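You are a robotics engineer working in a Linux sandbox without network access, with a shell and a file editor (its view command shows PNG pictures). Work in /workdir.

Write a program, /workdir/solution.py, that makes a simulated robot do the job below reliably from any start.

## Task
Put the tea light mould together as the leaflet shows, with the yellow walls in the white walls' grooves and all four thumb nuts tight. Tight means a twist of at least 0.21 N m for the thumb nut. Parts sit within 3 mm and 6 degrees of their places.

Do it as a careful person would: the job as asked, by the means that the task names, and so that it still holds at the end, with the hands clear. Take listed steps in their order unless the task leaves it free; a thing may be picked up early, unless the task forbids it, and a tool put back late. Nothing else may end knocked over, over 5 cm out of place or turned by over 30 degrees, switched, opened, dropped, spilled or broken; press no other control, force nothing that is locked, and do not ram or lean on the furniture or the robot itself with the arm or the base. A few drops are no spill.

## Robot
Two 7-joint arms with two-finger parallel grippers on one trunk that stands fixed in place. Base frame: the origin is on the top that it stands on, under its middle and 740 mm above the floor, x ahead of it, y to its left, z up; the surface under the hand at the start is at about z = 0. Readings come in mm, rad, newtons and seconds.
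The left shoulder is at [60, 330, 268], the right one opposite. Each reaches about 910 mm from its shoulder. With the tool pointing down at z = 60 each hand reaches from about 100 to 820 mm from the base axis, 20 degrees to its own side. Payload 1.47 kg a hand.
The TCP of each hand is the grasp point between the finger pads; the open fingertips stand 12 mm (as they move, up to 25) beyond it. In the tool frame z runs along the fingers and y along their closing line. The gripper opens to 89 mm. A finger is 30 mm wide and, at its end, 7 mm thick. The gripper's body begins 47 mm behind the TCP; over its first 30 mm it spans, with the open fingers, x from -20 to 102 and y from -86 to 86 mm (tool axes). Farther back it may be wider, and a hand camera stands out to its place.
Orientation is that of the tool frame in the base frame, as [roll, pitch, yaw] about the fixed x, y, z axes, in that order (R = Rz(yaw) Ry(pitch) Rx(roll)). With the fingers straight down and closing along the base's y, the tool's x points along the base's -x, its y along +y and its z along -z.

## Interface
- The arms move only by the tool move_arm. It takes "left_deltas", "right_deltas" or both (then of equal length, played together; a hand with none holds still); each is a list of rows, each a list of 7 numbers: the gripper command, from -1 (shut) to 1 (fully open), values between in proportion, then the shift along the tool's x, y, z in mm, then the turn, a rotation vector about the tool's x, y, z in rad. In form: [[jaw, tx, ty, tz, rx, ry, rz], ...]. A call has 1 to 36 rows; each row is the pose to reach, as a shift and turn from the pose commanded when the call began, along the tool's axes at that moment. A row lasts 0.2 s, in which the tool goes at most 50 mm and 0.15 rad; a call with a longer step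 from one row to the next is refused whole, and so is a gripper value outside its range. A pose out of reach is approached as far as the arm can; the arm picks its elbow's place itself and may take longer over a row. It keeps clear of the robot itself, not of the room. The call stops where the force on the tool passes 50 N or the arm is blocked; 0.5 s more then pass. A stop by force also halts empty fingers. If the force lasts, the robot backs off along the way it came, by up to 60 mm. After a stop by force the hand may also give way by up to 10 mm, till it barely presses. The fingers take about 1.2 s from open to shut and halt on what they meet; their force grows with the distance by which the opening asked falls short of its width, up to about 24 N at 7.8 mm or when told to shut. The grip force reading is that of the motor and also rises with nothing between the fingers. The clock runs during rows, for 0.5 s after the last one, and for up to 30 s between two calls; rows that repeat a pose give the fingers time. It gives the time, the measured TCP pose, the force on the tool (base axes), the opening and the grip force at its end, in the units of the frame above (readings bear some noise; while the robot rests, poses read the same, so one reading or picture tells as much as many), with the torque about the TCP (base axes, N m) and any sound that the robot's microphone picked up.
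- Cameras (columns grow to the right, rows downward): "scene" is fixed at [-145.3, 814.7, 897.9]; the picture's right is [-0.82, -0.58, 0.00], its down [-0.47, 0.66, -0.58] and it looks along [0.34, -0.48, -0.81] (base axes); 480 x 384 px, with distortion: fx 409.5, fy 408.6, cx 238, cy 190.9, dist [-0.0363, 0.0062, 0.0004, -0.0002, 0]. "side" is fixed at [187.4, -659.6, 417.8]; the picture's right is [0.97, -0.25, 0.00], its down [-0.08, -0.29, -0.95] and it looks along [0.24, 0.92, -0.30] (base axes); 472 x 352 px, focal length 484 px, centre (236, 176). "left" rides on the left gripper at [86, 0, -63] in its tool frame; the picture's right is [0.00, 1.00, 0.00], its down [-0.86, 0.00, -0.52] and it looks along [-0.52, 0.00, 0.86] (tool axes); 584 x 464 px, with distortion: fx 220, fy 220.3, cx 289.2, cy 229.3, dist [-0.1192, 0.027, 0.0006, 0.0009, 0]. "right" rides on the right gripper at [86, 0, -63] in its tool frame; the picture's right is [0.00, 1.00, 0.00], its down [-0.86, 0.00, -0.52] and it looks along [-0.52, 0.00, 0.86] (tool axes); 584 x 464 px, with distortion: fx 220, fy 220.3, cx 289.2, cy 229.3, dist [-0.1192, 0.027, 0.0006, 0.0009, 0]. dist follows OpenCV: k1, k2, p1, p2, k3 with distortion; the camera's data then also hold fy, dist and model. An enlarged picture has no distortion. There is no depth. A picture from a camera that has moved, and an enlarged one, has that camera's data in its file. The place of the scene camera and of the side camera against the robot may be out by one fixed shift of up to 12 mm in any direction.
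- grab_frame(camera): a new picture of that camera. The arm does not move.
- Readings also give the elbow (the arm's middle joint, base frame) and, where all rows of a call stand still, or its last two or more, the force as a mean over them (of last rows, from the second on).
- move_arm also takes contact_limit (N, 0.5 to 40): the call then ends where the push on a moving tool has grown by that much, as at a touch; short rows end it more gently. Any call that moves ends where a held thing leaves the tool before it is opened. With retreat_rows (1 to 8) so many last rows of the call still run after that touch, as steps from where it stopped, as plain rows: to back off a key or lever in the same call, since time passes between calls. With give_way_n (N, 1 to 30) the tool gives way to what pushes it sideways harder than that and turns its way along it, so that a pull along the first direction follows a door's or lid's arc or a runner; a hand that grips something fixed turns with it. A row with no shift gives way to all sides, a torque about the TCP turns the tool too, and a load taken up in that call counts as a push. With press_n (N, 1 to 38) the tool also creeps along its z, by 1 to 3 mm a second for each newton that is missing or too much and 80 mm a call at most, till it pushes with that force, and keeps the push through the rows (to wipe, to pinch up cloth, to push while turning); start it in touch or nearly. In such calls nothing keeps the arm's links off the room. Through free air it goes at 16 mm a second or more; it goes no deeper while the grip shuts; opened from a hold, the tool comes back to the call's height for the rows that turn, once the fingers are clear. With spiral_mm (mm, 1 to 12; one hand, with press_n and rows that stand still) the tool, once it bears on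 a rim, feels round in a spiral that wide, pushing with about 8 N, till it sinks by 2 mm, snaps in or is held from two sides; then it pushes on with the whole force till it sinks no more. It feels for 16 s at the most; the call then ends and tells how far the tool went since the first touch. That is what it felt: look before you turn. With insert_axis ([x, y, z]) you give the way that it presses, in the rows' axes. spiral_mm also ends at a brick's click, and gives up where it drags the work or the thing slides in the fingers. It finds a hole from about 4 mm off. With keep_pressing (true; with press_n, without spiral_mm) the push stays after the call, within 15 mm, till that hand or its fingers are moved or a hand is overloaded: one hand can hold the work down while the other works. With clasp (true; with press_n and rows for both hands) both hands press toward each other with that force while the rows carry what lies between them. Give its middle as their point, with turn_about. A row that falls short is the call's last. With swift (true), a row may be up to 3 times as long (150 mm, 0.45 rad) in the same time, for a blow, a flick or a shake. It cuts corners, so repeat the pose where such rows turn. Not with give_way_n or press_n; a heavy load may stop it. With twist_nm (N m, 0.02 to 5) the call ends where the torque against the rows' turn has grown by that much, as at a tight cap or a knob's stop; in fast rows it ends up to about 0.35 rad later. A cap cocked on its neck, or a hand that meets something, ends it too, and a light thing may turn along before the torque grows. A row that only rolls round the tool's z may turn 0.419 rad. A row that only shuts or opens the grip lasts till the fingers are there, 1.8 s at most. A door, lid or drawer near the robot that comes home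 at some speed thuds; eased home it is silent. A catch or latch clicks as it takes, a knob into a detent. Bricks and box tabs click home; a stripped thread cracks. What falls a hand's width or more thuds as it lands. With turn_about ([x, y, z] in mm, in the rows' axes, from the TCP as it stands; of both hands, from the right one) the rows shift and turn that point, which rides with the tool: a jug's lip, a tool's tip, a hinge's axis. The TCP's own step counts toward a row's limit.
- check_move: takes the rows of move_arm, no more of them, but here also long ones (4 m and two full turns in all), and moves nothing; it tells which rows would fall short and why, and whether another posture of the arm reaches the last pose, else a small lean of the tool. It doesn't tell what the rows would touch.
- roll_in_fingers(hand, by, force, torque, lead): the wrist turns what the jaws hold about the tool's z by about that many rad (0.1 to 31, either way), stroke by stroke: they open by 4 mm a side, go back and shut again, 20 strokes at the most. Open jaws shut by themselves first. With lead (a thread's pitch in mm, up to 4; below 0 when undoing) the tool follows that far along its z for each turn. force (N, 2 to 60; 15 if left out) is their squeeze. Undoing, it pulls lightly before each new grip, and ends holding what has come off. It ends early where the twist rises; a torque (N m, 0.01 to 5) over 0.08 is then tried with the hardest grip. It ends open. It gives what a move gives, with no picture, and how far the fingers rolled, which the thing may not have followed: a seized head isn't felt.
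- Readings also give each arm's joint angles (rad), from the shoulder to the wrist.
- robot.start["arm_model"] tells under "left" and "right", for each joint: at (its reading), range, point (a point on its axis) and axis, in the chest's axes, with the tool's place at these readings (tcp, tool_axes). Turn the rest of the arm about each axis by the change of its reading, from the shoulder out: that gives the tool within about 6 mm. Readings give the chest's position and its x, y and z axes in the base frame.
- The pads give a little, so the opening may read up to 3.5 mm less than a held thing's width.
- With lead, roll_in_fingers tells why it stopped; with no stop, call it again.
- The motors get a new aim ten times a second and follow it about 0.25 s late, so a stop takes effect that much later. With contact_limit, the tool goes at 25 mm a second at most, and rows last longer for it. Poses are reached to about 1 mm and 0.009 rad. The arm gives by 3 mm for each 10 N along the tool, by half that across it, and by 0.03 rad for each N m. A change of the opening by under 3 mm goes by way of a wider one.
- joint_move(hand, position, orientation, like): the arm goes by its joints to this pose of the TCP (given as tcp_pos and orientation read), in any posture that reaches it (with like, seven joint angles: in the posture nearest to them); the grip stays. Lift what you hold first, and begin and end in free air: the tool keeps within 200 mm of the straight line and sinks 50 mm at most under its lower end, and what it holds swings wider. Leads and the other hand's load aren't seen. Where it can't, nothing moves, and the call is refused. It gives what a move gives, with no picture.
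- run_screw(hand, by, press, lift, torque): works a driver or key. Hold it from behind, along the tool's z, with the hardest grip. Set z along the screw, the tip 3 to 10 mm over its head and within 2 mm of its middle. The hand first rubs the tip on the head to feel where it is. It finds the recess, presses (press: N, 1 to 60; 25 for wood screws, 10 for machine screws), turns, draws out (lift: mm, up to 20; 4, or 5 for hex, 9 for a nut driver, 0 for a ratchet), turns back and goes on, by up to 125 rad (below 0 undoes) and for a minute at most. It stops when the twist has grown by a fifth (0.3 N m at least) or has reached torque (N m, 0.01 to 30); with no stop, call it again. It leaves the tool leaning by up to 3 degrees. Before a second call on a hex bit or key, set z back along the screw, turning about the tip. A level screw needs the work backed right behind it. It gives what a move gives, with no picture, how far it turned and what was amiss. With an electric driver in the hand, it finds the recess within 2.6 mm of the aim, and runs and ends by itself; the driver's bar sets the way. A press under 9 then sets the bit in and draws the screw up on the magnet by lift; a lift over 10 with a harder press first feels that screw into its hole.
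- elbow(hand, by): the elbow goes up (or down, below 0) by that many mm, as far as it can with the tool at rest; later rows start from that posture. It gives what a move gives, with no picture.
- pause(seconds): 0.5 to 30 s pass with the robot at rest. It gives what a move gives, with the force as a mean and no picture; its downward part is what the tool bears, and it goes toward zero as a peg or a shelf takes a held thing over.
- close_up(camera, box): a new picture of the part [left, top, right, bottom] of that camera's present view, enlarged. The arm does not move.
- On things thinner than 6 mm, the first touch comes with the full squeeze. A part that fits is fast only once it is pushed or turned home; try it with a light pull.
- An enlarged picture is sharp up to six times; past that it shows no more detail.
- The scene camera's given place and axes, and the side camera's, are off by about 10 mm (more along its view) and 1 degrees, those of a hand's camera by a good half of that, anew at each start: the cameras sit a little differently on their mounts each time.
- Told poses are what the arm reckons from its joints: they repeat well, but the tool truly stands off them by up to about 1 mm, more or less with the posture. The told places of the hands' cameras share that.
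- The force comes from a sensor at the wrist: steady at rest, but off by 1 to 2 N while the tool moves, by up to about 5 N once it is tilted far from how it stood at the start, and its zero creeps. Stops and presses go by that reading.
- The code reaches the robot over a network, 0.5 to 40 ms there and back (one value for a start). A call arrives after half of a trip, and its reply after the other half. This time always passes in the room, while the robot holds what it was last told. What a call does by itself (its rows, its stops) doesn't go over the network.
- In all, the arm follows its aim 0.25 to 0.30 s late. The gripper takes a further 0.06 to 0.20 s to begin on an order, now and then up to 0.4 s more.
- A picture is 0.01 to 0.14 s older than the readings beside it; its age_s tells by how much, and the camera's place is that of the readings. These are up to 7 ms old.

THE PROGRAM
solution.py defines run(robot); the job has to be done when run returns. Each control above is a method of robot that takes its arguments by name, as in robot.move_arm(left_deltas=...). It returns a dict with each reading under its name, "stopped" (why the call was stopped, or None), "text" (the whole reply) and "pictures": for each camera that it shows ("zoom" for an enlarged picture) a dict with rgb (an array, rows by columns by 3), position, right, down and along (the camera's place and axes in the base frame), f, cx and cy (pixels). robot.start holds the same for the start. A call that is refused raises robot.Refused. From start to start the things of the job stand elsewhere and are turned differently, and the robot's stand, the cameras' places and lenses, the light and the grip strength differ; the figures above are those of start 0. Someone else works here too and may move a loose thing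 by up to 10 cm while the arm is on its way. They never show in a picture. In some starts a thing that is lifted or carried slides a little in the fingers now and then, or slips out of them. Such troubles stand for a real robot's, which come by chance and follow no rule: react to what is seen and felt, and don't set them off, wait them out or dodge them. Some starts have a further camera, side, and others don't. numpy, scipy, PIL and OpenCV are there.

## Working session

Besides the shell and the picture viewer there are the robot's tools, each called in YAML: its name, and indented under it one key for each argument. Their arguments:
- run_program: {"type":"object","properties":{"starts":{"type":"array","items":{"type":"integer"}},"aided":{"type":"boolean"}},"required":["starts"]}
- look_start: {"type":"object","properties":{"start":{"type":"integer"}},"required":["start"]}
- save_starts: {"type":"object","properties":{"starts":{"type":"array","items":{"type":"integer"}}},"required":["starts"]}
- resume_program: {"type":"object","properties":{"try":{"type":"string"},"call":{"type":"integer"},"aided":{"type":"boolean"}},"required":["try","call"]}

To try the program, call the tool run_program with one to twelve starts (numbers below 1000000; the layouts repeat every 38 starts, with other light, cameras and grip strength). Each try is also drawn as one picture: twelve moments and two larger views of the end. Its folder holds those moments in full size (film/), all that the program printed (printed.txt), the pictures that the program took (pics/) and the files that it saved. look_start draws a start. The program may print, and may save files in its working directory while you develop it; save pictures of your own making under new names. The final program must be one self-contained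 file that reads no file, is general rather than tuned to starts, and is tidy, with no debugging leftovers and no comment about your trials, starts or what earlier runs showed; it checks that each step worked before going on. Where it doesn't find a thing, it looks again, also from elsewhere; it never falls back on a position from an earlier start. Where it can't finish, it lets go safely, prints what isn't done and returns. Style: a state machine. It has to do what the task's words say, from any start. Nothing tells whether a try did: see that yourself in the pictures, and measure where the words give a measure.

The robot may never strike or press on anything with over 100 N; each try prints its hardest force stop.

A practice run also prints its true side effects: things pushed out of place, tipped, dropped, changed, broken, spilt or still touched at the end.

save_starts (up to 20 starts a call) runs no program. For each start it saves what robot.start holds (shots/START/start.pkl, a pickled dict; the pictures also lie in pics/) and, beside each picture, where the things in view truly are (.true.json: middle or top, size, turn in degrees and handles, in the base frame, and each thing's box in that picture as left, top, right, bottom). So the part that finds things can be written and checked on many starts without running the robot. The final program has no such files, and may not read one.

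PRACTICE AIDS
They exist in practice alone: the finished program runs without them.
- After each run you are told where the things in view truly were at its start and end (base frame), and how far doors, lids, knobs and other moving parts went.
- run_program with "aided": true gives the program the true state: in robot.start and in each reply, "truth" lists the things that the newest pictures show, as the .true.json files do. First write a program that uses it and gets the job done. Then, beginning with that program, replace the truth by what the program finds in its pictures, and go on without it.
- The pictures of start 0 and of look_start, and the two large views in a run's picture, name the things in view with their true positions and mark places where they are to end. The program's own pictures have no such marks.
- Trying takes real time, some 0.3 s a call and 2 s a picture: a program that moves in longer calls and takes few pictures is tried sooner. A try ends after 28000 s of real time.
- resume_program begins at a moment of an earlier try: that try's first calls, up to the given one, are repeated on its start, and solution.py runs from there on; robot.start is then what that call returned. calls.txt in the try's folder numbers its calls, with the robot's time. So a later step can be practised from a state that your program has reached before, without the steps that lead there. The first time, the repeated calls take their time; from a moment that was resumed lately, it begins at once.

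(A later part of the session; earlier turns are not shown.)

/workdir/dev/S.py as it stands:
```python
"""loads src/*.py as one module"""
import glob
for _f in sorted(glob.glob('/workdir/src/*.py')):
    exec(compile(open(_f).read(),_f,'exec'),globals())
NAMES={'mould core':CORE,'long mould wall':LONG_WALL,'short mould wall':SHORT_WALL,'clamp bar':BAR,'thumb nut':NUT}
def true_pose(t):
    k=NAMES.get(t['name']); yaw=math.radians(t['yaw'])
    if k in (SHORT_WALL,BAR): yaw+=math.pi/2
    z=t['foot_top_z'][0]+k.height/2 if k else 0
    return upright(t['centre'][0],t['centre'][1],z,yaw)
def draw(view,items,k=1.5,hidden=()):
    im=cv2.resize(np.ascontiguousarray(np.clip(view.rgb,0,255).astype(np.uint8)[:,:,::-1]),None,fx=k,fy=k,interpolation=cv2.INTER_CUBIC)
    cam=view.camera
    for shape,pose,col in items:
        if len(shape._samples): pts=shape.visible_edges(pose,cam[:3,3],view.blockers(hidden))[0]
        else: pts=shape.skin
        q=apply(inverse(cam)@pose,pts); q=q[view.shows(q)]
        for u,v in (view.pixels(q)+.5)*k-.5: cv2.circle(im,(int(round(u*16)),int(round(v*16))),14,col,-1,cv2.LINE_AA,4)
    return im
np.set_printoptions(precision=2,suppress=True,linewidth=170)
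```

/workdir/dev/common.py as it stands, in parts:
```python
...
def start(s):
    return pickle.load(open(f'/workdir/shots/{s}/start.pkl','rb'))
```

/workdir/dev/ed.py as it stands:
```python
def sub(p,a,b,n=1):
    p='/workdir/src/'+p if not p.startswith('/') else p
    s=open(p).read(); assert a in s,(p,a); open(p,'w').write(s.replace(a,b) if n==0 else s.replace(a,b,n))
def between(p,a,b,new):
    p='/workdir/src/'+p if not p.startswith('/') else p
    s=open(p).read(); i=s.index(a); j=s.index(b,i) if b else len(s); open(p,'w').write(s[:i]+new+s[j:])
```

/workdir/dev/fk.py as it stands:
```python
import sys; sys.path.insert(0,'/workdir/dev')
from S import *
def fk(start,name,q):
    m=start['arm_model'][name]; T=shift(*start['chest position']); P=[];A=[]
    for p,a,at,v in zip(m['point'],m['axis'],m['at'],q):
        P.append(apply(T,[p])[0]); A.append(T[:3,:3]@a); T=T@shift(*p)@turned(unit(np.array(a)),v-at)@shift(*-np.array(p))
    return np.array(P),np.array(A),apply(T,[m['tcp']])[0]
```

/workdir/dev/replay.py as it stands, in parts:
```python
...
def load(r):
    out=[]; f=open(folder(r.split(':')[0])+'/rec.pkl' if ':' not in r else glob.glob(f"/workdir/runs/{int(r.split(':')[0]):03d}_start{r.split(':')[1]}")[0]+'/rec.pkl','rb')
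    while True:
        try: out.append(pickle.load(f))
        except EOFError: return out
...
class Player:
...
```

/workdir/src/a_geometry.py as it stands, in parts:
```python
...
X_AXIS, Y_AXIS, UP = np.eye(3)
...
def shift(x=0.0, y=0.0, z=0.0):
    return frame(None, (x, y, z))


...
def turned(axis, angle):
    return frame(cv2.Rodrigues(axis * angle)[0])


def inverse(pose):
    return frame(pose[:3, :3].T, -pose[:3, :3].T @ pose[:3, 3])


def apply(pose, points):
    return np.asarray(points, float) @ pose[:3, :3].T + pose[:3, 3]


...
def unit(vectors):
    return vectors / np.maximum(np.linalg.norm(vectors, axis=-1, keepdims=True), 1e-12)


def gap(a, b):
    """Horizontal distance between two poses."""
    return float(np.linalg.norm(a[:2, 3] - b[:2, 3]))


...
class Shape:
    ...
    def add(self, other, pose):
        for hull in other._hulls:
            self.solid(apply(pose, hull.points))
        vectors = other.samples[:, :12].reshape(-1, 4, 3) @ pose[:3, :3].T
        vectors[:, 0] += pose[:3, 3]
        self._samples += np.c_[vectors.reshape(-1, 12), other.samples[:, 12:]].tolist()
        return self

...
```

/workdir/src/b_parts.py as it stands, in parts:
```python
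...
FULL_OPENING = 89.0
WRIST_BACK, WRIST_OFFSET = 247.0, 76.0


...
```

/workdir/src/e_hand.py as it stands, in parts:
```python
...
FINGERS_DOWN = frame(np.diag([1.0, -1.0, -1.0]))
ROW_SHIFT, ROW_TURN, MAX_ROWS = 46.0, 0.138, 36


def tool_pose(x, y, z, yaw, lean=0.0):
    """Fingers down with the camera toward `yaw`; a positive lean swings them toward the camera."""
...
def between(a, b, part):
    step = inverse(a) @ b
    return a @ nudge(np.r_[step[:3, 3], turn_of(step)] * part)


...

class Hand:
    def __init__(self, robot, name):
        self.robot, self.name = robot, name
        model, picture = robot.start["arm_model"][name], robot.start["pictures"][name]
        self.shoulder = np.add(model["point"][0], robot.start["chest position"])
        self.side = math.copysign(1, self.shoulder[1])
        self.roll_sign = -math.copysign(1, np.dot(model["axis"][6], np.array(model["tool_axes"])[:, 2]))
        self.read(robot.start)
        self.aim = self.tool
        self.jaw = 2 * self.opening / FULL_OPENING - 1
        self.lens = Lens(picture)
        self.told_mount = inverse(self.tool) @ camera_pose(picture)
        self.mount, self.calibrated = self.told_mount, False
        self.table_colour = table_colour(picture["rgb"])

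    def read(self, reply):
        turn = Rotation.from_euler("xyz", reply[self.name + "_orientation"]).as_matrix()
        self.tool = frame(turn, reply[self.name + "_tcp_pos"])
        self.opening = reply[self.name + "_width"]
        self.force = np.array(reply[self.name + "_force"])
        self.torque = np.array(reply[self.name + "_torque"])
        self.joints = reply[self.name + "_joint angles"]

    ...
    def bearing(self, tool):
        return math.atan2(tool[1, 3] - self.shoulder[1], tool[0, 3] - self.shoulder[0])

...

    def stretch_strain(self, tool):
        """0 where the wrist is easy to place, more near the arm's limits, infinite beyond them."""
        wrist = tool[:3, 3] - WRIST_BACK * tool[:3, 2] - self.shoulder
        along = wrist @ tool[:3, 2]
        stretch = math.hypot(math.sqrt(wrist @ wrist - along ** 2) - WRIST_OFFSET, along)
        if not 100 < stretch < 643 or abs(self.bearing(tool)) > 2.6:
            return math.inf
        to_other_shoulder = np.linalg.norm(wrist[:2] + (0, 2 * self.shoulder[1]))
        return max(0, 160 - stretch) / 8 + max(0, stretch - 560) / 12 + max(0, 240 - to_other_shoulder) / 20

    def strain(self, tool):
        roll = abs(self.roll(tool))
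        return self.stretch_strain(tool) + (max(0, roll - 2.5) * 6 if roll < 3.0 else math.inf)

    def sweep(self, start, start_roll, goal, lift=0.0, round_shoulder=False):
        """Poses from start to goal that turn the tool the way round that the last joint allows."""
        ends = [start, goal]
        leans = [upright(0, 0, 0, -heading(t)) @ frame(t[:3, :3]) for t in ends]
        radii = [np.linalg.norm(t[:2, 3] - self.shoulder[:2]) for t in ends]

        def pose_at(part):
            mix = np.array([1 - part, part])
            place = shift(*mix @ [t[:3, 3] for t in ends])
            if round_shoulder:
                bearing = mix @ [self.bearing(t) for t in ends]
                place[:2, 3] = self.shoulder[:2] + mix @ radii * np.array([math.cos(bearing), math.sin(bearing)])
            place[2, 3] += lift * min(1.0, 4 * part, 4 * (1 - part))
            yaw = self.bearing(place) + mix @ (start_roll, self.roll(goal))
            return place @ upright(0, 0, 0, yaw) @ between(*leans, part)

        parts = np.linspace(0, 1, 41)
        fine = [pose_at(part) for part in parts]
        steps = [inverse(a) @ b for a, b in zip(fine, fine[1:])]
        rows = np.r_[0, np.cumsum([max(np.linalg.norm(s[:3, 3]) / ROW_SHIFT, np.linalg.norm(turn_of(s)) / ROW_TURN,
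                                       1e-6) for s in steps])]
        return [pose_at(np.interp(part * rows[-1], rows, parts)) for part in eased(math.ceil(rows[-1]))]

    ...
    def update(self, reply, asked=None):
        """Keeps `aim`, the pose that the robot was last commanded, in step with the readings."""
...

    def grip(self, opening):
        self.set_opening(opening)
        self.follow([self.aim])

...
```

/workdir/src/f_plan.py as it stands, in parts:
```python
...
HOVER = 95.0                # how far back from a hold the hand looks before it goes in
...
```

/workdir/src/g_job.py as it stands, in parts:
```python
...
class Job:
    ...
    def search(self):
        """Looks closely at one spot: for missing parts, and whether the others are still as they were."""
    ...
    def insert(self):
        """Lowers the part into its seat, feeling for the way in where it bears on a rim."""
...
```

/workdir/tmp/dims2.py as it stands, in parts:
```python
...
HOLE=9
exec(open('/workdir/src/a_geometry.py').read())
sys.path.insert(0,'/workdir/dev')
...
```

```bash
cd /workdir && python3 dev/tr.py 14:15 300 420 | head -30; python3 dev/replay.py 14:15 316 345 | cut -c1-260; ls runs/014_start15 runs/014_start15/film; python3 - <<'E'
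import sys; sys.path.insert(0,'/workdir/dev')
from fk import *; import replay
calls=replay.load('14:15'); st=calls[0][2]
for i in range(318,339):
    n,kw,rep=calls[i]
    if n=='move_arm':
        P,A,t=fk(st,'left',rep['left_joint angles']); print(i,rep['left_joint angles'],P[3].round(),P[4].round(),P[6].round(),A[5].round(2))
E
```

```text
n318 t396 cpu0.1 choose left B(301,260,4) -> 0 [331. 131.  87.] cost 2.1 lean -0.00 open 52
n337 t419 cpu0.0 insert -> release h 0.9
n341 t425 cpu7.9 choose right N(446,-110,8) -> 1 [359. -55.  96.] cost 1.2 lean 0.00 open 43
n344 t440 cpu0.1 approach -> EXC Setback('the N is not where it was')
n350 t448 cpu4.6 search -> choose C#0(326,73,31) C#1(322,5,31) L#1(286,41,42) L#0(362,37,41) S#0(328,116,42) B#1(319,-53,66) B#0(329,131,66) N(128,-139,8) N(210,-243,8) N(369,-355,8) S#1(319,-38,42) missing [0, 0, 0, 0, 1] scenery 3 rest 1
n369 t474 cpu5.0 search -> choose N(447,-110,7) missing [0, 0, 0, 0, 0] scenery 3 rest 1
n386 t494 cpu7.9 choose left N(447,-110,7) -> 1 [357. -55.  97.] cost 1.2 lean 0.00 open 43
n405 t525 cpu0.0 insert -> tighten h 6.6
n410 t550 cpu3.8 choose left N(128,-139,8) -> 3 [281. -50.  96.] cost 3.1 lean 0.00 open 43
316 move_ l 13  t394 [230.1, 101.5, 175.4] w 7.3 F [0.4, -0.1, 0.2] T [0.0, 0.06, 0.0] 
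317 pause l  {'seconds': 0.5} t396 [230.2, 101.0, 175.5] w 7.3 F [0.4, -0.2, 0.1] T [0.01, 0.06, 0.01] 
318 grab_frame
321 move_ l 12  t399 [301.3, 260.2, 120.2] w 52.0 F [0.3, -0.1, 0.2] T [0.01, 0.05, 0.0] 
322 pause l  {'seconds': 0.5} t400 [301.4, 260.3, 120.3] w 52.0 F [0.3, -0.1, 0.1] T [0.01, 0.04, 0.0] 
323 grab_frame
324 move_ l 3  t401 [301.4, 260.2, 70.2] w 52.0 F [0.2, 0.2, 0.1] T [-0.03, 0.03, 0.01] 
325 move_ l 11 {'contact_limit': 6} t404 [301.6, 260.0, 25.9] w 52.0 F [0.3, 0.1, 0.2] T [-0.02, 0.03, 0.0] 
326 grab_frame
327 move_ l 1  t406 [301.6, 259.8, 26.0] w 35.9 F [0.2, 0.2, 0.4] T [-0.03, 0.02, 0.02] 
328 move_ l 7  t408 [301.7, 260.7, 131.3] w 35.9 F [0.1, 0.1, -0.7] T [-0.02, 0.02, 0.01] 
330 move_ l 26  t414 [331.4, 131.1, 130.9] w 35.9 F [0.2, 0.0, -0.5] T [-0.01, 0.03, 0.01] 
331 pause l  {'seconds': 0.5} t415 [331.3, 131.2, 130.9] w 35.9 F [0.2, 0.0, -0.5] T [-0.01, 0.04, 0.0] 
332 close_up
333 move_ l 1  t416 [332.3, 130.9, 131.4] w 35.9 F [0.2, 0.0, -0.6] T [-0.01, 0.03, 0.01] 
334 move_ l 3  t417 [332.5, 130.6, 110.4] w 35.9 F [-0.1, -0.1, -0.6] T [0.0, -0.01, 0.02] 
335 pause l  {'seconds': 0.5} t418 [332.5, 130.5, 110.6] w 35.9 F [0.2, 0.0, -0.6] T [0.0, 0.02, 0.01] 
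336 close_up
337 move_ l 1  t419 [334.1, 131.4, 107.1] w 35.9 F [0.2, 0.0, -0.6] T [0.0, 0.03, 0.01] 
338 move_ l 13 {'contact_limit': 6} t422 [332.8, 131.3, 86.9] w 35.9 F [-0.3, 0.7, 0.6] T [0.0, -0.02, 0.02] stopped in row 13 (left hand): the force on the tool changed by as much as was asked; the commanded pose now lies on the row's line, as far along as th
339 move_ l 1  t423 [332.9, 131.3, 86.8] w 52.5 F [0.2, 0.1, 0.2] T [-0.02, 0.04, 0.01] 
340 move_ l 8  t425 [334.0, 130.9, 181.3] w 52.5 F [0.2, 0.0, -0.2] T [-0.01, 0.04, 0.01] 
341 close_up
343 move_ l 34  t440 [192.6, 619.5, 381.7] w 52.5 F [0.1, 0.0, 0.2] T [-0.01, 0.02, 0.01] 
runs/014_start15:
calls.txt
film
film.png
pics
printed.txt
rec.pkl
snap.pkl
solution.py
trace.txt

runs/014_start15/film:
00_0s.png
01_66s.png
02_100s.png
03_163s.png
04_233s.png
05_366s.png
06_512s.png
07_849s.png
08_1023s.png
09_1360s.png
10_1622s.png
11_1931s.png
321 [-1.567, 1.66, 1.995, 2.803, -1.194, 1.787, 1.257] [109. 624. 263.] [278. 334. 367.] [302. 261. 270.] [ 0.95  0.31 -0.  ]
324 [-1.627, 1.67, 1.787, 2.861, -1.386, 1.724, 1.236] [ 95. 625. 250.] [277. 332. 317.] [301. 260. 220.] [ 0.95  0.33 -0.  ]
325 [-1.658, 1.656, 1.587, 2.883, -1.58, 1.662, 1.223] [ 87. 626. 244.] [276. 331. 273.] [302. 260. 176.] [0.94 0.34 0.  ]
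327 [-1.66, 1.656, 1.587, 2.885, -1.58, 1.66, 1.23] [ 86. 626. 244.] [275. 331. 273.] [301. 260. 176.] [0.94 0.34 0.  ]
328 [-1.55, 1.646, 2.039, 2.786, -1.155, 1.801, 1.272] [113. 623. 270.] [278. 333. 378.] [301. 260. 281.] [0.95 0.3  0.  ]
330 [-0.899, 1.693, 1.951, 2.505, -1.314, 1.892, -1.569] [281. 529. 252.] [340. 207. 378.] [334. 131. 281.] [ 1.   -0.06 -0.02]
333 [-0.895, 1.684, 1.953, 2.506, -1.319, 1.894, -1.564] [282. 529. 254.] [338. 205. 379.] [333. 130. 281.] [ 1.   -0.06 -0.01]
334 [-0.92, 1.702, 1.89, 2.532, -1.375, 1.866, -1.574] [277. 533. 246.] [338. 205. 358.] [333. 130. 260.] [ 1.   -0.05 -0.01]
337 [-0.927, 1.709, 1.878, 2.527, -1.379, 1.861, -1.593] [276. 534. 243.] [341. 207. 354.] [337. 131. 257.] [ 1.   -0.04 -0.02]
338 [-0.951, 1.733, 1.817, 2.557, -1.449, 1.841, -1.592] [271. 538. 233.] [337. 208. 334.] [335. 132. 237.] [ 1.   -0.03 -0.01]
```

```bash
cd /workdir && python3 dev/tr.py 14:15 400 640 | head -40; python3 dev/tr.py 14:15 150 320 | head -40
```

```text
n405 t525 cpu0.0 insert -> tighten h 6.6
n410 t550 cpu3.8 choose left N(128,-139,8) -> 3 [281. -50.  96.] cost 3.1 lean 0.00 open 43
n429 t573 cpu0.0 insert -> tighten h 6.4
n434 t597 cpu1.1 choose left N(210,-244,8) -> 2 [367. 129.  98.] cost 4.8 lean 0.00 open 43
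n453 t620 cpu0.0 insert -> tighten h 6.6
n458 t653 cpu33.2 choose left N(369,-355,8) -> None [ 444. -163.   25.] cost 16.6 lean 1.18 open 43
n477 t708 cpu0.1 verify -> EXC Setback('the N is not seen where it was left')
n480 t710 cpu3.5 search -> choose C#0(324,74,29) C#1(320,6,29) L#1(284,42,39) L#0(360,37,40) S#0(326,117,39) B#1(316,-52,64) B#0(327,132,63) N#3T(278,-50,81) N#2T(365,129,81) S#1(317,-37,39) N#1T(354,-54,81) missing [0, 0, 0, 0, 1] scenery 3 rest 1
n497 t729 cpu4.9 search -> choose N(307,49,40 up [-0.3  -0.59  0.75]) missing [0, 0, 0, 0, 0] scenery 3 rest 1
n514 t748 cpu42.5 choose right N(307,49,40 up [ 0.67 -0.    0.75]) -> None [ 431. -196.   36.] cost 44.7 lean 0.20 open 43
n517 t785 cpu0.1 approach -> EXC Setback('the N is not where it was')
n523 t794 cpu8.8 search -> choose N(441,-176,7) N(307,-22,22 up [-0.54  0.69 -0.47]) missing [0, 0, 0, 0, 0] scenery 3 rest 1
n542 t819 cpu27.2 choose right N(441,-176,7) -> 3 [280. -49.  97.] cost 1.3 lean 0.00 open 43
n545 t853 cpu0.1 approach -> EXC Setback('the N is not where it was')
n551 t860 cpu5.0 search -> choose  missing [0, 0, 0, 0, 0] scenery 3 rest 1
n570 t886 cpu29.4 choose right N(440,-176,8) -> 3 [280. -49.  97.] cost 1.4 lean -0.00 open 43
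n584 t935 cpu0.1 align -> EXC Setback('the plate is not where it was')
n587 t937 cpu1.0 reconsider -> carry right N(280,-49,240) -> 0 [289. 138.  96.] cost 1.4 lean -0.00 open 43
n604 t949 cpu0.0 insert -> tighten h 6.1
n609 t973 cpu54.2 choose -> EXC Setback('no N within sight and reach')
n611 t1005 cpu0.7 survey -> choose N#0T(292,135,81) missing [0, 0, 0, 0, 0] scenery 3 rest 1
n629 t1024 cpu51.9 choose -> EXC Setback('no N within sight and reach')
n631 t1056 cpu0.6 survey -> choose  missing [0, 0, 0, 0, 0] scenery 3 rest 1
n151 t193 cpu0.1 choose left S(527,393,20) -> 1 [318. -38.  66.] cost 3.4 lean 0.00 open 28
n158 t202 cpu0.0 grasp -> EXC Setback('the S is no longer between the fingers')
n162 t206 cpu3.8 search -> choose C#0(325,73,29) C#1(321,5,29) L#1(285,41,40) L#0(361,37,40) S#0(327,116,40) B(314,-208,16) B(351,-272,16) N(446,-110,8) N(128,-139,8) N(210,-243,8) N(369,-354,8) S(528,392,20) missing [0, 0, 0, 0, 0] scenery 3 rest 1
n179 t222 cpu0.3 choose left S(528,392,20) -> 1 [318. -38.  66.] cost 6.6 lean 0.00 open 28
n198 t245 cpu0.0 insert -> EXC Setback('the S stopped 13.7 mm over its seat') h 13.7
n201 t249 cpu0.3 reconsider -> carry left S(319,-38,234) -> 1 [319. -38.  66.] cost 6.6 lean 0.00 open 28
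n218 t267 cpu0.0 insert -> release h -0.2
n222 t274 cpu0.4 choose left B(314,-208,16) -> 1 [318. -53.  87.] cost 3.6 lean 0.00 open 52
n241 t292 cpu0.0 insert -> release h -0.9
n245 t299 cpu0.2 choose right B(350,-273,16) -> 0 [329. 131.  86.] cost 6.7 lean 0.00 open 52
n275 t341 cpu0.3 align -> EXC Setback('the B has slid too far in the fingers')
n282 t346 cpu0.6 reconsider -> carry right B(329,131,240) -> None [302. 260.  26.] cost 6.7 lean 0.00 open 52
n299 t366 cpu0.9 search -> choose B#1(321,-53,65) B(301,260,4) S#1(321,-38,41) missing [0, 0, 0, 0, 0] scenery 3 rest 1
n318 t396 cpu0.1 choose left B(301,260,4) -> 0 [331. 131.  87.] cost 2.1 lean -0.00 open 52
```

```bash
cd /workdir && python3 dev/replay.py 14:15 458 480 | cut -c1-230; python3 - <<'E'
import sys; sys.path.insert(0,'/workdir/dev')
from fk import *; import replay
calls=replay.load('14:15'); st=calls[0][2]
for i in range(458,480):
    n,kw,rep=calls[i]
    if n=='move_arm':
        P,A,t=fk(st,'left',rep['left_joint angles']); print(i,rep['left_joint angles'],P[3].round(),P[4].round(),P[6].round(),A[5].round(2))
E
python3 dev/snap.py 14:15 462-477 3 520
```

```text
458 close_up
461 move_ l 16  t687 [397.6, -253.6, 62.7] w 43.2 F [0.0, -0.2, 0.3] T [0.05, -0.01, 0.0] 
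462 pause l  {'seconds': 0.5} t688 [397.0, -253.8, 62.4] w 43.2 F [-0.1, -0.1, 0.2] T [0.04, -0.02, 0.03] 
463 grab_frame
464 move_ l 4  t689 [385.1, -299.9, 42.8] w 43.2 F [0.0, -0.2, 0.2] T [0.06, -0.01, 0.01] 
465 move_ l 12 {'contact_limit': 6} t692 [376.7, -341.6, 30.7] w 43.2 F [0.0, -0.1, 0.5] T [0.08, -0.02, 0.01] 
466 grab_frame
467 move_ l 1  t694 [374.8, -342.7, 32.0] w 27.6 F [-0.1, -0.6, 2.4] T [0.0, 0.0, 0.0] 
468 move_ l 7  t696 [385.9, -295.0, 47.5] w 27.6 F [0.0, -0.2, 0.3] T [0.09, -0.02, 0.02] 
469 move_ l 6  t697 [387.5, -298.2, 137.0] w 27.6 F [-0.1, -0.2, -0.1] T [0.03, -0.01, 0.02] 
471 move_ l 6  t699 [443.0, -168.3, 137.5] w 27.6 F [0.2, -0.2, 0.3] T [0.08, -0.01, -0.01] 
472 pause l  {'seconds': 0.5} t700 [442.9, -168.2, 137.4] w 27.6 F [0.1, -0.3, 0.3] T [0.09, -0.03, 0.0] 
473 close_up
474 move_ l 6  t702 [442.7, -171.1, 48.0] w 27.6 F [0.1, -0.3, 0.3] T [0.06, -0.01, 0.01] 
475 move_ l 11 {'contact_limit': 3} t704 [442.7, -171.1, 35.1] w 27.6 F [0.1, -0.3, 0.9] T [0.07, -0.01, -0.02] stopped in row 9 (left hand): the force on the tool changed by as much as was asked; the commanded pose now lies on th
476 move_ l 1  t706 [442.7, -171.1, 35.1] w 43.7 F [0.1, 0.0, 0.4] T [0.06, -0.01, -0.01] 
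477 move_ l 8  t708 [462.6, -93.4, 86.8] w 43.7 F [0.1, -0.2, 0.2] T [0.06, 0.01, -0.01] 
478 grab_frame
479 pause l  {'seconds': 0.5} t709 [462.7, -93.5, 86.7] w 43.7 F [0.1, -0.1, 0.3] T [0.04, 0.01, 0.0] 
480 move_ l 6  t710 [462.7, -93.7, 136.7] w 43.7 F [0.1, 0.1, 0.4] T [0.04, 0.0, 0.0] 
461 [-0.014, 1.26, 1.14, 1.81, 0.73, 0.168, -2.136] [346. 286. 337.] [390. -32. 195.] [ 433. -120.  121.] [-0.44  0.45 -0.78]
464 [0.14, 1.34, 1.114, 1.662, 0.702, 0.143, -2.114] [341. 243. 312.] [377. -78. 174.] [ 420. -166.  100.] [-0.42  0.45 -0.79]
465 [0.279, 1.403, 1.094, 1.501, 0.674, 0.143, -2.082] [329. 205. 293.] [ 367. -117.  158.] [ 412. -207.   87.] [-0.39  0.44 -0.81]
467 [0.276, 1.408, 1.103, 1.503, 0.67, 0.147, -2.089] [329. 205. 292.] [ 366. -118.  159.] [ 410. -208.   88.] [-0.39  0.44 -0.81]
468 [0.115, 1.337, 1.127, 1.684, 0.679, 0.141, -2.101] [343. 250. 314.] [378. -72. 177.] [ 422. -161.  105.] [-0.4   0.45 -0.8 ]
469 [0.093, 1.119, 1.154, 1.742, 0.759, 0.187, -1.993] [327. 257. 377.] [375. -70. 257.] [ 422. -164.  193.] [-0.3   0.43 -0.85]
471 [-0.29, 1.011, 1.175, 1.962, 0.714, 0.382, -2.026] [322. 358. 406.] [433.  58. 262.] [479. -35. 194.] [-0.33  0.44 -0.83]
474 [-0.108, 1.038, 0.993, 1.909, 0.634, 0.284, -1.983] [330. 315. 392.] [423.  31. 207.] [474. -50. 130.] [-0.26  0.58 -0.77]
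475 [-0.091, 1.059, 0.972, 1.894, 0.665, 0.283, -2.026] [333. 311. 386.] [424.  30. 197.] [474. -49. 116.] [-0.3   0.58 -0.76]
476 [-0.091, 1.059, 0.972, 1.894, 0.665, 0.283, -2.026] [333. 311. 386.] [424.  30. 197.] [474. -49. 116.] [-0.3   0.58 -0.76]
477 [-0.342, 0.873, 1.035, 2.042, 0.658, 0.438, -2.009] [303. 369. 436.] [444. 108. 247.] [494.  28. 168.] [-0.28  0.58 -0.76]
```

View /workdir/tmp/a.png

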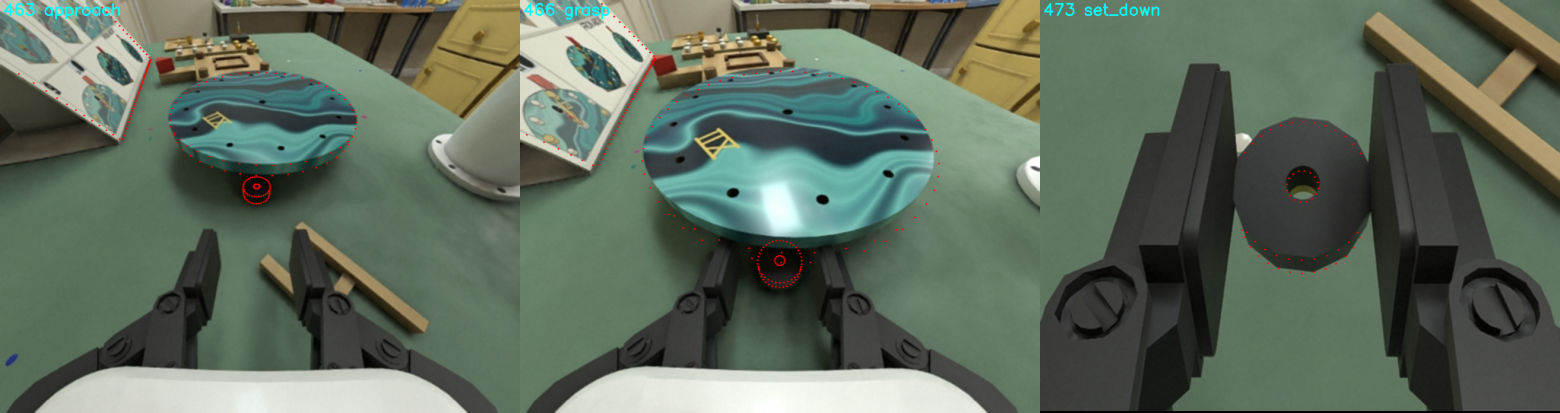

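```bash
cd /workdir && cp -r src tmp/src_014 && cat tmp/t5.py | head -40; cat dev/probe.py | head -50
```

```text
import sys,re,pickle,collections; sys.path.insert(0,'/workdir/dev')
from S import *
out=pickle.load(open('/workdir/runs/015_start22/probe.pkl','rb'))
def why(t):
    if 'fall short' not in t: return '.' if 'REFUSED' not in t else 'R'
    return re.search(r'\(row \d+: ([^;]*);',t).group(1)
print(collections.Counter((o[1],why(o[4])) for o in out))
G=collections.defaultdict(dict)
for tag,h,tool,k,t in out:
    if tag!='rand': G[tag[1]][tag[2:4]]=why(t)
for p,g in G.items():
    print(p,'y=',list(range(-440,-60,50)))
    for x in (60,110,160,210,260): print('  ',x,' '.join(('.' if g[x,y]=='.' else 'O' if 'other' in g[x,y] else 'x') for y in range(-440,-60,50)))
rows=[]
for tag,h,tool,k,t in out:
    if tag!='rand': continue
    w=why(t); s=1 if h=='left' else -1; first=int(re.search(r'\(row (\d+)',t).group(1)) if w!='.' else 0
    lastbad=w!='.' and str(k+1) in re.search(r'row ([\d, ]+)\(',t).group(1).replace(',',' ').split()
    sh=np.array([60,330*s]); ob=np.array([60,-330*s]); F=[]
    for tl in (tool,tool@shift(z=-HOVER)):
        wr=tl[:3,3]-WRIST_BACK*tl[:3,2]; cam=apply(tl,[[86,0,-70]])[0]
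        d=wr[:2]-sh; u=np.clip((np.array([-20,0])-sh)@d/(d@d),0,1)
        F.append([np.linalg.norm(wr[:2]-ob),np.linalg.norm(tl[:2,3]-ob),np.linalg.norm(cam[:2]-ob),np.linalg.norm(sh+u*d-(-20,0)),np.linalg.norm(wr[:2]-(-20,0))])
    rows.append((w,h,first-k,lastbad,np.min(F,0),tool,wr))
import cv2
im=np.full((1300,1500,3),255,np.uint8)
col={'.':(0,180,0),'the arm would meet the other arm':(0,0,255),"the arm would meet the robot's body":(255,0,0)}
for w,h,f,lb,F,tool,wr in rows:
    s=1 if h=='left' else -1; c=col.get(w,(0,0,0)); wr=tool[:3,3]-WRIST_BACK*tool[:3,2]
    P=lambda p:(int(750-p[1]*s*1.1),int(1000-p[0]*1.3))
    cv2.line(im,P(tool[:3,3]),P(wr),c,1,cv2.LINE_AA) if w!='.' else 0; cv2.circle(im,P(wr),4 if w!='.' else 2,c,-1 if lb or w=='.' else 1)
s=1
for p,r in (((60,330),49),((60,-330),49),((0,0),52)): cv2.circle(im,P(p),int(r*1.2),(0,0,0))
cv2.imwrite('/workdir/tmp/a.png',im)
for w,h,f,lb,F,tool,wr in rows:
    if w!='.' and ('body' in w or 'other' not in w or F[0]>200): print(h[0],w[-12:],f,lb,F.round(),tool[:3,3].round(),'wr',wr.round(),'lean %.2f'%math.atan2(tool[2,0],-tool[2,2]))
ok=np.array([r[4] for r in rows if r[0]=='.']); print('ok minima',np.sort(ok,axis=0)[[0,1,2,5,10,20]].round())
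import pickle
def run(robot):
    job=Job(robot); out=[]; rng=np.random.default_rng(1); L,R=job.hands
    for h in job.hands: h.line(raised(h.aim,380-h.aim[2,3]))
    def ask(hand,tool,tag):
        hover=tool@shift(z=-HOVER)
        poses=thinned(hand.sweep(hand.aim,hand.present_roll(),hover,round_shoulder=True),12); k=len(poses); poses+=[tool]
        try: txt=robot.check_move(**{hand.name+'_deltas':hand.rows(poses)})['text']
        except robot.Refused as e: txt='REFUSED '+str(e)
        out.append((tag,hand.name,tool,k,txt))
    job.park(R); job.travel(L,tool_pose(380,150,300,-0.5))
    for p in ((190,-620,380,-1.1),(190,-790,380,-1.3),(380,-700,380,-.9),(0,-800,400,-1.7)):
        job.travel(R,tool_pose(*p)); print(p,robot.pause(seconds=.5)['right_elbow'])
        for x in (60,110,160,210,260):
            for y in range(-440,-60,50):
                for roll in (0,):
                    t=shift(x,y,25); ask(L,tool_pose(x,y,25,L.bearing(t)+roll),('grid',p,x,y,roll))
    for hand in (L,R):
        job.park(hand); job.make_way_for(hand); job.travel(hand,tool_pose(380,hand.side*150,300,-0.5*hand.side)); n=0
        while n<500:
            x,y=(rng.uniform(40,330) if rng.random()<.7 else rng.uniform(330,580)),rng.uniform(-480,620)
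            lean=rng.choice((0,rng.uniform(-.55,.8),rng.uniform(-.55,1.5))); t=shift(x,y,25)
            tool=tool_pose(x,y,rng.choice((25,25,90)),hand.bearing(t)+rng.uniform(-2.9,2.9),lean)
            if max(hand.strain(tool),hand.strain(tool@shift(z=-HOVER)))<math.inf and job.planner.room(tool,40)>0: ask(hand,tool,'rand'); n+=1
        job.park(hand)
    pickle.dump(out,open('probe.pkl','wb'))
```

```bash
cd /workdir && cat > tmp/e1.py <<'E'
import sys; sys.path.insert(0,'/workdir/dev')
from ed import *
# ---------------- hand
sub('b_parts.py','''WRIST_BACK, WRIST_OFFSET = 247.0, 76.0
''','')
sub('e_hand.py','''ROW_SHIFT, ROW_TURN, MAX_ROWS = 46.0, 0.138, 36
''','''ROW_SHIFT, ROW_TURN, MAX_ROWS = 46.0, 0.138, 36
UPPER_ARM, FOREARM, ELBOW_OFFSET, WRIST_OFFSET, WRIST_BACK = 297.7, 351.2, 77.5, 76.0, 247.0
LINK_RADIUS = 56.0
''')
sub('e_hand.py','''class Hand:
''','''def link_balls(elbow, wrist, hinge):
    """The middles of balls that cover the forearm and the wrist."""
    return np.vstack([np.linspace(wrist, elbow, 5)[1:], wrist + 48 * hinge, wrist - 48 * hinge])


class Hand:
''')
sub('e_hand.py','''        model, picture = robot.start["arm_model"][name], robot.start["pictures"][name]
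        self.shoulder = np.add(model["point"][0], robot.start["chest position"])
''','''        model, picture = robot.start["arm_model"][name], robot.start["pictures"][name]
        self.model, self.chest = model, shift(*robot.start["chest position"])
        self.shoulder = apply(self.chest, model["point"][0])
''')
sub('e_hand.py','''        self.aim = self.tool
        self.jaw''','''        self.aim = self.tool
        self.came_by = []       # the ends of the last way travelled, the later first
        self.jaw''')
sub('e_hand.py','''        self.torque = np.array(reply[self.name + "_torque"])
''','''        self.elbow = np.array(reply[self.name + "_elbow"])
''')
between('e_hand.py','    def stretch_strain','    def strain','''    def stretch_strain(self, tool):
        """0 where the wrist is easy to place, more near the arm's limits, infinite beyond them."""
        points = apply(tool, [(0, 0, -WRIST_BACK), (0, 0, 0), self.mount[:3, 3]]) - self.shoulder
        along = points[0] @ tool[:3, 2]
        stretch = math.hypot(math.sqrt(points[0] @ points[0] - along ** 2) - WRIST_OFFSET, along)
        to_own_base = np.hypot(*points[1:, :2].T).min()
        to_other_arm = (np.hypot(points[:, 0], points[:, 1] + 2 * self.shoulder[1]) + (0, 0, 70)).min()
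        if not 100 < stretch < 643 or abs(self.bearing(tool)) > 2.6 or to_own_base < 115 or to_other_arm < 150:
            return math.inf
        return (max(0, 160 - stretch) / 8 + max(0, stretch - 560) / 12 + max(0, 150 - to_own_base) / 6
                + max(0, 230 - to_other_arm) / 20 + max(0, 180 - to_other_arm) / 4)

''')
sub('e_hand.py','''    def sweep(self''','''    def highest_elbow(self, wrist):
        span = np.linalg.norm(wrist - self.shoulder)
        way = (wrist - self.shoulder) / span
        along = min(max((span ** 2 + UPPER_ARM ** 2 - FOREARM ** 2) / (2 * span), -UPPER_ARM), UPPER_ARM)
        return self.shoulder + along * way + math.sqrt(UPPER_ARM ** 2 - along ** 2) * square_to(way, UP)

    def links(self, tool):
        """Where the forearm and the wrist are expected at a tool pose, with the elbow up."""
        axis = tool[:3, 2]
        wrist = bend = tool[:3, 3] - WRIST_BACK * axis
        for _ in range(2):
            elbow = self.highest_elbow(wrist)
            back = unit(elbow - wrist + ELBOW_OFFSET * square_to(unit(elbow - wrist), elbow - self.shoulder))
            wrist = bend + WRIST_OFFSET * square_to(axis, back)
        balls = link_balls(elbow, wrist, square_to(axis, cross(axis, back)))
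        side = unit(cross(UP, bend - self.shoulder))
        if abs(axis @ side) < 0.45 and cross(back, axis) @ side > -0.3:     # the wrist may bend backward here
            balls = np.vstack([balls, link_balls(elbow, bend - WRIST_OFFSET * square_to(axis, UP), side)])
        return balls

    def present_joints(self):
        """A point on each joint's axis, and the axis."""
        pose, points, axes = self.chest, [], []
        for point, axis, change in zip(self.model["point"], self.model["axis"],
                                       np.subtract(self.joints, self.model["at"])):
            points.append(apply(pose, point))
            axes.append(pose[:3, :3] @ axis)
            pose = pose @ shift(*point) @ turned(np.array(axis), change) @ inverse(shift(*point))
        return points, axes

    def present_links(self):
        points, axes = self.present_joints()
        return link_balls(points[3], points[4], axes[5])

    def sweep(self''')
sub('e_hand.py','''    def grip(self, opening):''','''    def raise_elbow(self):
        lack = self.highest_elbow(self.present_joints()[0][4])[2] - self.elbow[2]
        if lack > 70:
            self.update(self.robot.elbow(hand=self.name, by=float(lack)), self.aim)

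    def grip(self, opening):''')
sub('a_geometry.py','''def gap(a, b):''','''def cross(a, b):
    return np.array([a[1] * b[2] - a[2] * b[1], a[2] * b[0] - a[0] * b[2], a[0] * b[1] - a[1] * b[0]])


def square_to(axis, vector):
    """The direction of that part of the vector which is at right angles to the axis."""
    rest = vector - (vector @ axis) * axis
    return rest / max(math.sqrt(rest @ rest), 1e-12)


def gap(a, b):''')
E
python3 tmp/e1.py && cat > tmp/t1.py <<'E'
import sys,re,pickle,collections; sys.path.insert(0,'/workdir/dev')
from S import *; import replay
calls=replay.load('14:15'); job=Job(replay.Player(calls)); H={h.name:h for h in job.hands}
out=pickle.load(open('/workdir/runs/015_start22/probe.pkl','rb'))
C=collections.Counter()
for tag,h,tool,k,t in out:
    if tag!='rand': continue
    w='ok' if 'fall short' not in t else re.search(r'\(row \d+: ([^;]*);',t).group(1)[-12:]
    s=max(H[h].stretch_strain(tool),H[h].stretch_strain(tool@shift(z=-HOVER)))
    C[('inf' if s==math.inf else '>5' if s>5 else '>2' if s>2 else 'low',w)]+=1
for k in sorted(C): print(k,C[k])
for RUN in ('14:15','14:31','14:5'):
  calls=replay.load(RUN); job=Job(replay.Player(calls))
  for i,(n,kw,rep) in enumerate(calls[:480]):
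    if n=='move_arm' and kw.get('contact_limit'):
        h=job.hands['right_deltas' in kw]; h.read(rep); a,b=h.links(h.tool),h.present_links()
        if abs(h.tool[2,2])<.99 or i%7==0: print(RUN,i,len(a),'lean %.2f'%math.atan2(h.tool[2,0],-h.tool[2,2]),'model W',a[4:6].mean(0).round(),'true',b[4:6].mean(0).round(),'low',a[:,2].min().round(),b[:,2].min().round(),'J6',h.joints[5],'elbow',a[3].round(),b[3].round(),h.elbow)
E
python3 tmp/t1.py
```

```text
('>2', 'he other arm') 3
('>2', 'he shoulder)') 1
('>2', 'ok') 103
('>2', "robot's body") 2
('>5', 'he other arm') 17
('>5', 'he shoulder)') 1
('>5', 'ok') 66
('>5', "robot's body") 11
('inf', 'he other arm') 17
('inf', 'ok') 15
('inf', "robot's body") 8
('low', 'he other arm') 3
('low', 'he shoulder)') 2
('low', 'ok') 750
('low', "robot's body") 1
14:15 43 6 lean -0.25 model W [119. 149. 289.] true [ 87. 129. 286.] low 288.0 280.0 J6 0.845 elbow [ 52. 356. 564.] [-77. 319. 532.] [-77.9 318.9 532.1]
14:15 56 6 lean -0.25 model W [314.  81. 309.] true [329.  92. 309.] low 309.0 307.0 J6 0.892 elbow [131. 261. 549.] [180. 311. 540.] [180. 311. 540.]
14:15 66 6 lean -0.25 model W [135.  26. 285.] true [117.  13. 287.] low 279.0 284.0 J6 0.806 elbow [ 80. 247. 553.] [ -1. 227. 540.] [ -0.1 227.1 540.9]
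14:15 79 6 lean -0.25 model W [307.  11. 308.] true [329.  22. 309.] low 307.0 306.0 J6 0.993 elbow [142. 224. 534.] [220. 284. 515.] [220.  284.  515.1]
14:15 112 6 lean -0.00 model W [275. 353. 293.] true [275. 350. 293.] low 293.0 293.0 J6 0.457 elbow [ 54. 329. 566.] [ 55. 323. 565.] [ 54.9 323.  565.9]
14:15 406 6 lean -0.01 model W [313.   3. 350.] true [356.  19. 349.] low 350.0 349.0 J6 1.096 elbow [133. 236. 541.] [282. 342. 466.] [282.1 342.  466. ]
14:15 441 6 lean 0.00 model W [ 190. -170.  276.] true [ 215. -168.  275.] low 276.0 275.0 J6 0.86 elbow [116. 115. 467.] [199. 138. 448.] [198.9 137.7 448. ]
14:15 465 6 lean 1.18 model W [ 380. -128.  177.] true [ 367. -117.  158.] low 147.0 119.0 J6 0.143 elbow [216. 105. 384.] [329. 205. 293.] [328.9 204.  293.1]
14:15 475 6 lean 1.00 model W [438.  14. 216.] true [424.  30. 197.] low 188.0 160.0 J6 0.283 elbow [239. 180. 453.] [333. 311. 386.] [333.1 311.3 384.7]
14:31 74 6 lean -0.39 model W [109.  13. 277.] true [117.   9. 279.] low 263.0 267.0 J6 0.724 elbow [ 76. 232. 549.] [116. 237. 545.] [116.  236.7 545. ]
14:31 83 6 lean 1.18 model W [ 95. -91. 187.] true [ 95. -86. 185.] low 168.0 162.0 J6 1.471 elbow [ 77. 113. 471.] [192. 130. 445.] [192.  129.9 445.1]
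14:5 56 6 lean -0.00 model W [267. 264. 296.] true [267. 262. 295.] low 296.0 295.0 J6 0.473 elbow [ 53. 332. 566.] [ 52. 327. 566.] [ 51.9 327.  566. ]
14:5 126 6 lean 0.00 model W [292. 295. 313.] true [292. 299. 312.] low 313.0 312.0 J6 0.545 elbow [ 51. 332. 566.] [ 52. 342. 565.] [ 52.9 341.9 564.9]
14:5 159 6 lean -0.50 model W [ 24. 470. 298.] true [ -6. 458. 286.] low 286.0 267.0 J6 0.918 elbow [ 75. 234. 549.] [-47. 188. 507.] [-47.  188.2 507. ]
14:5 172 6 lean -0.51 model W [405. 240. 321.] true [405. 239. 321.] low 314.0 314.0 J6 1.107 elbow [148. 307. 551.] [147. 304. 551.] [148.2 304.  551.1]
14:5 182 6 lean 0.00 model W [226. 100. 285.] true [228. 101. 285.] low 285.0 284.0 J6 0.456 elbow [ 98. 278. 559.] [103. 282. 559.] [103.1 281.  559. ]
```

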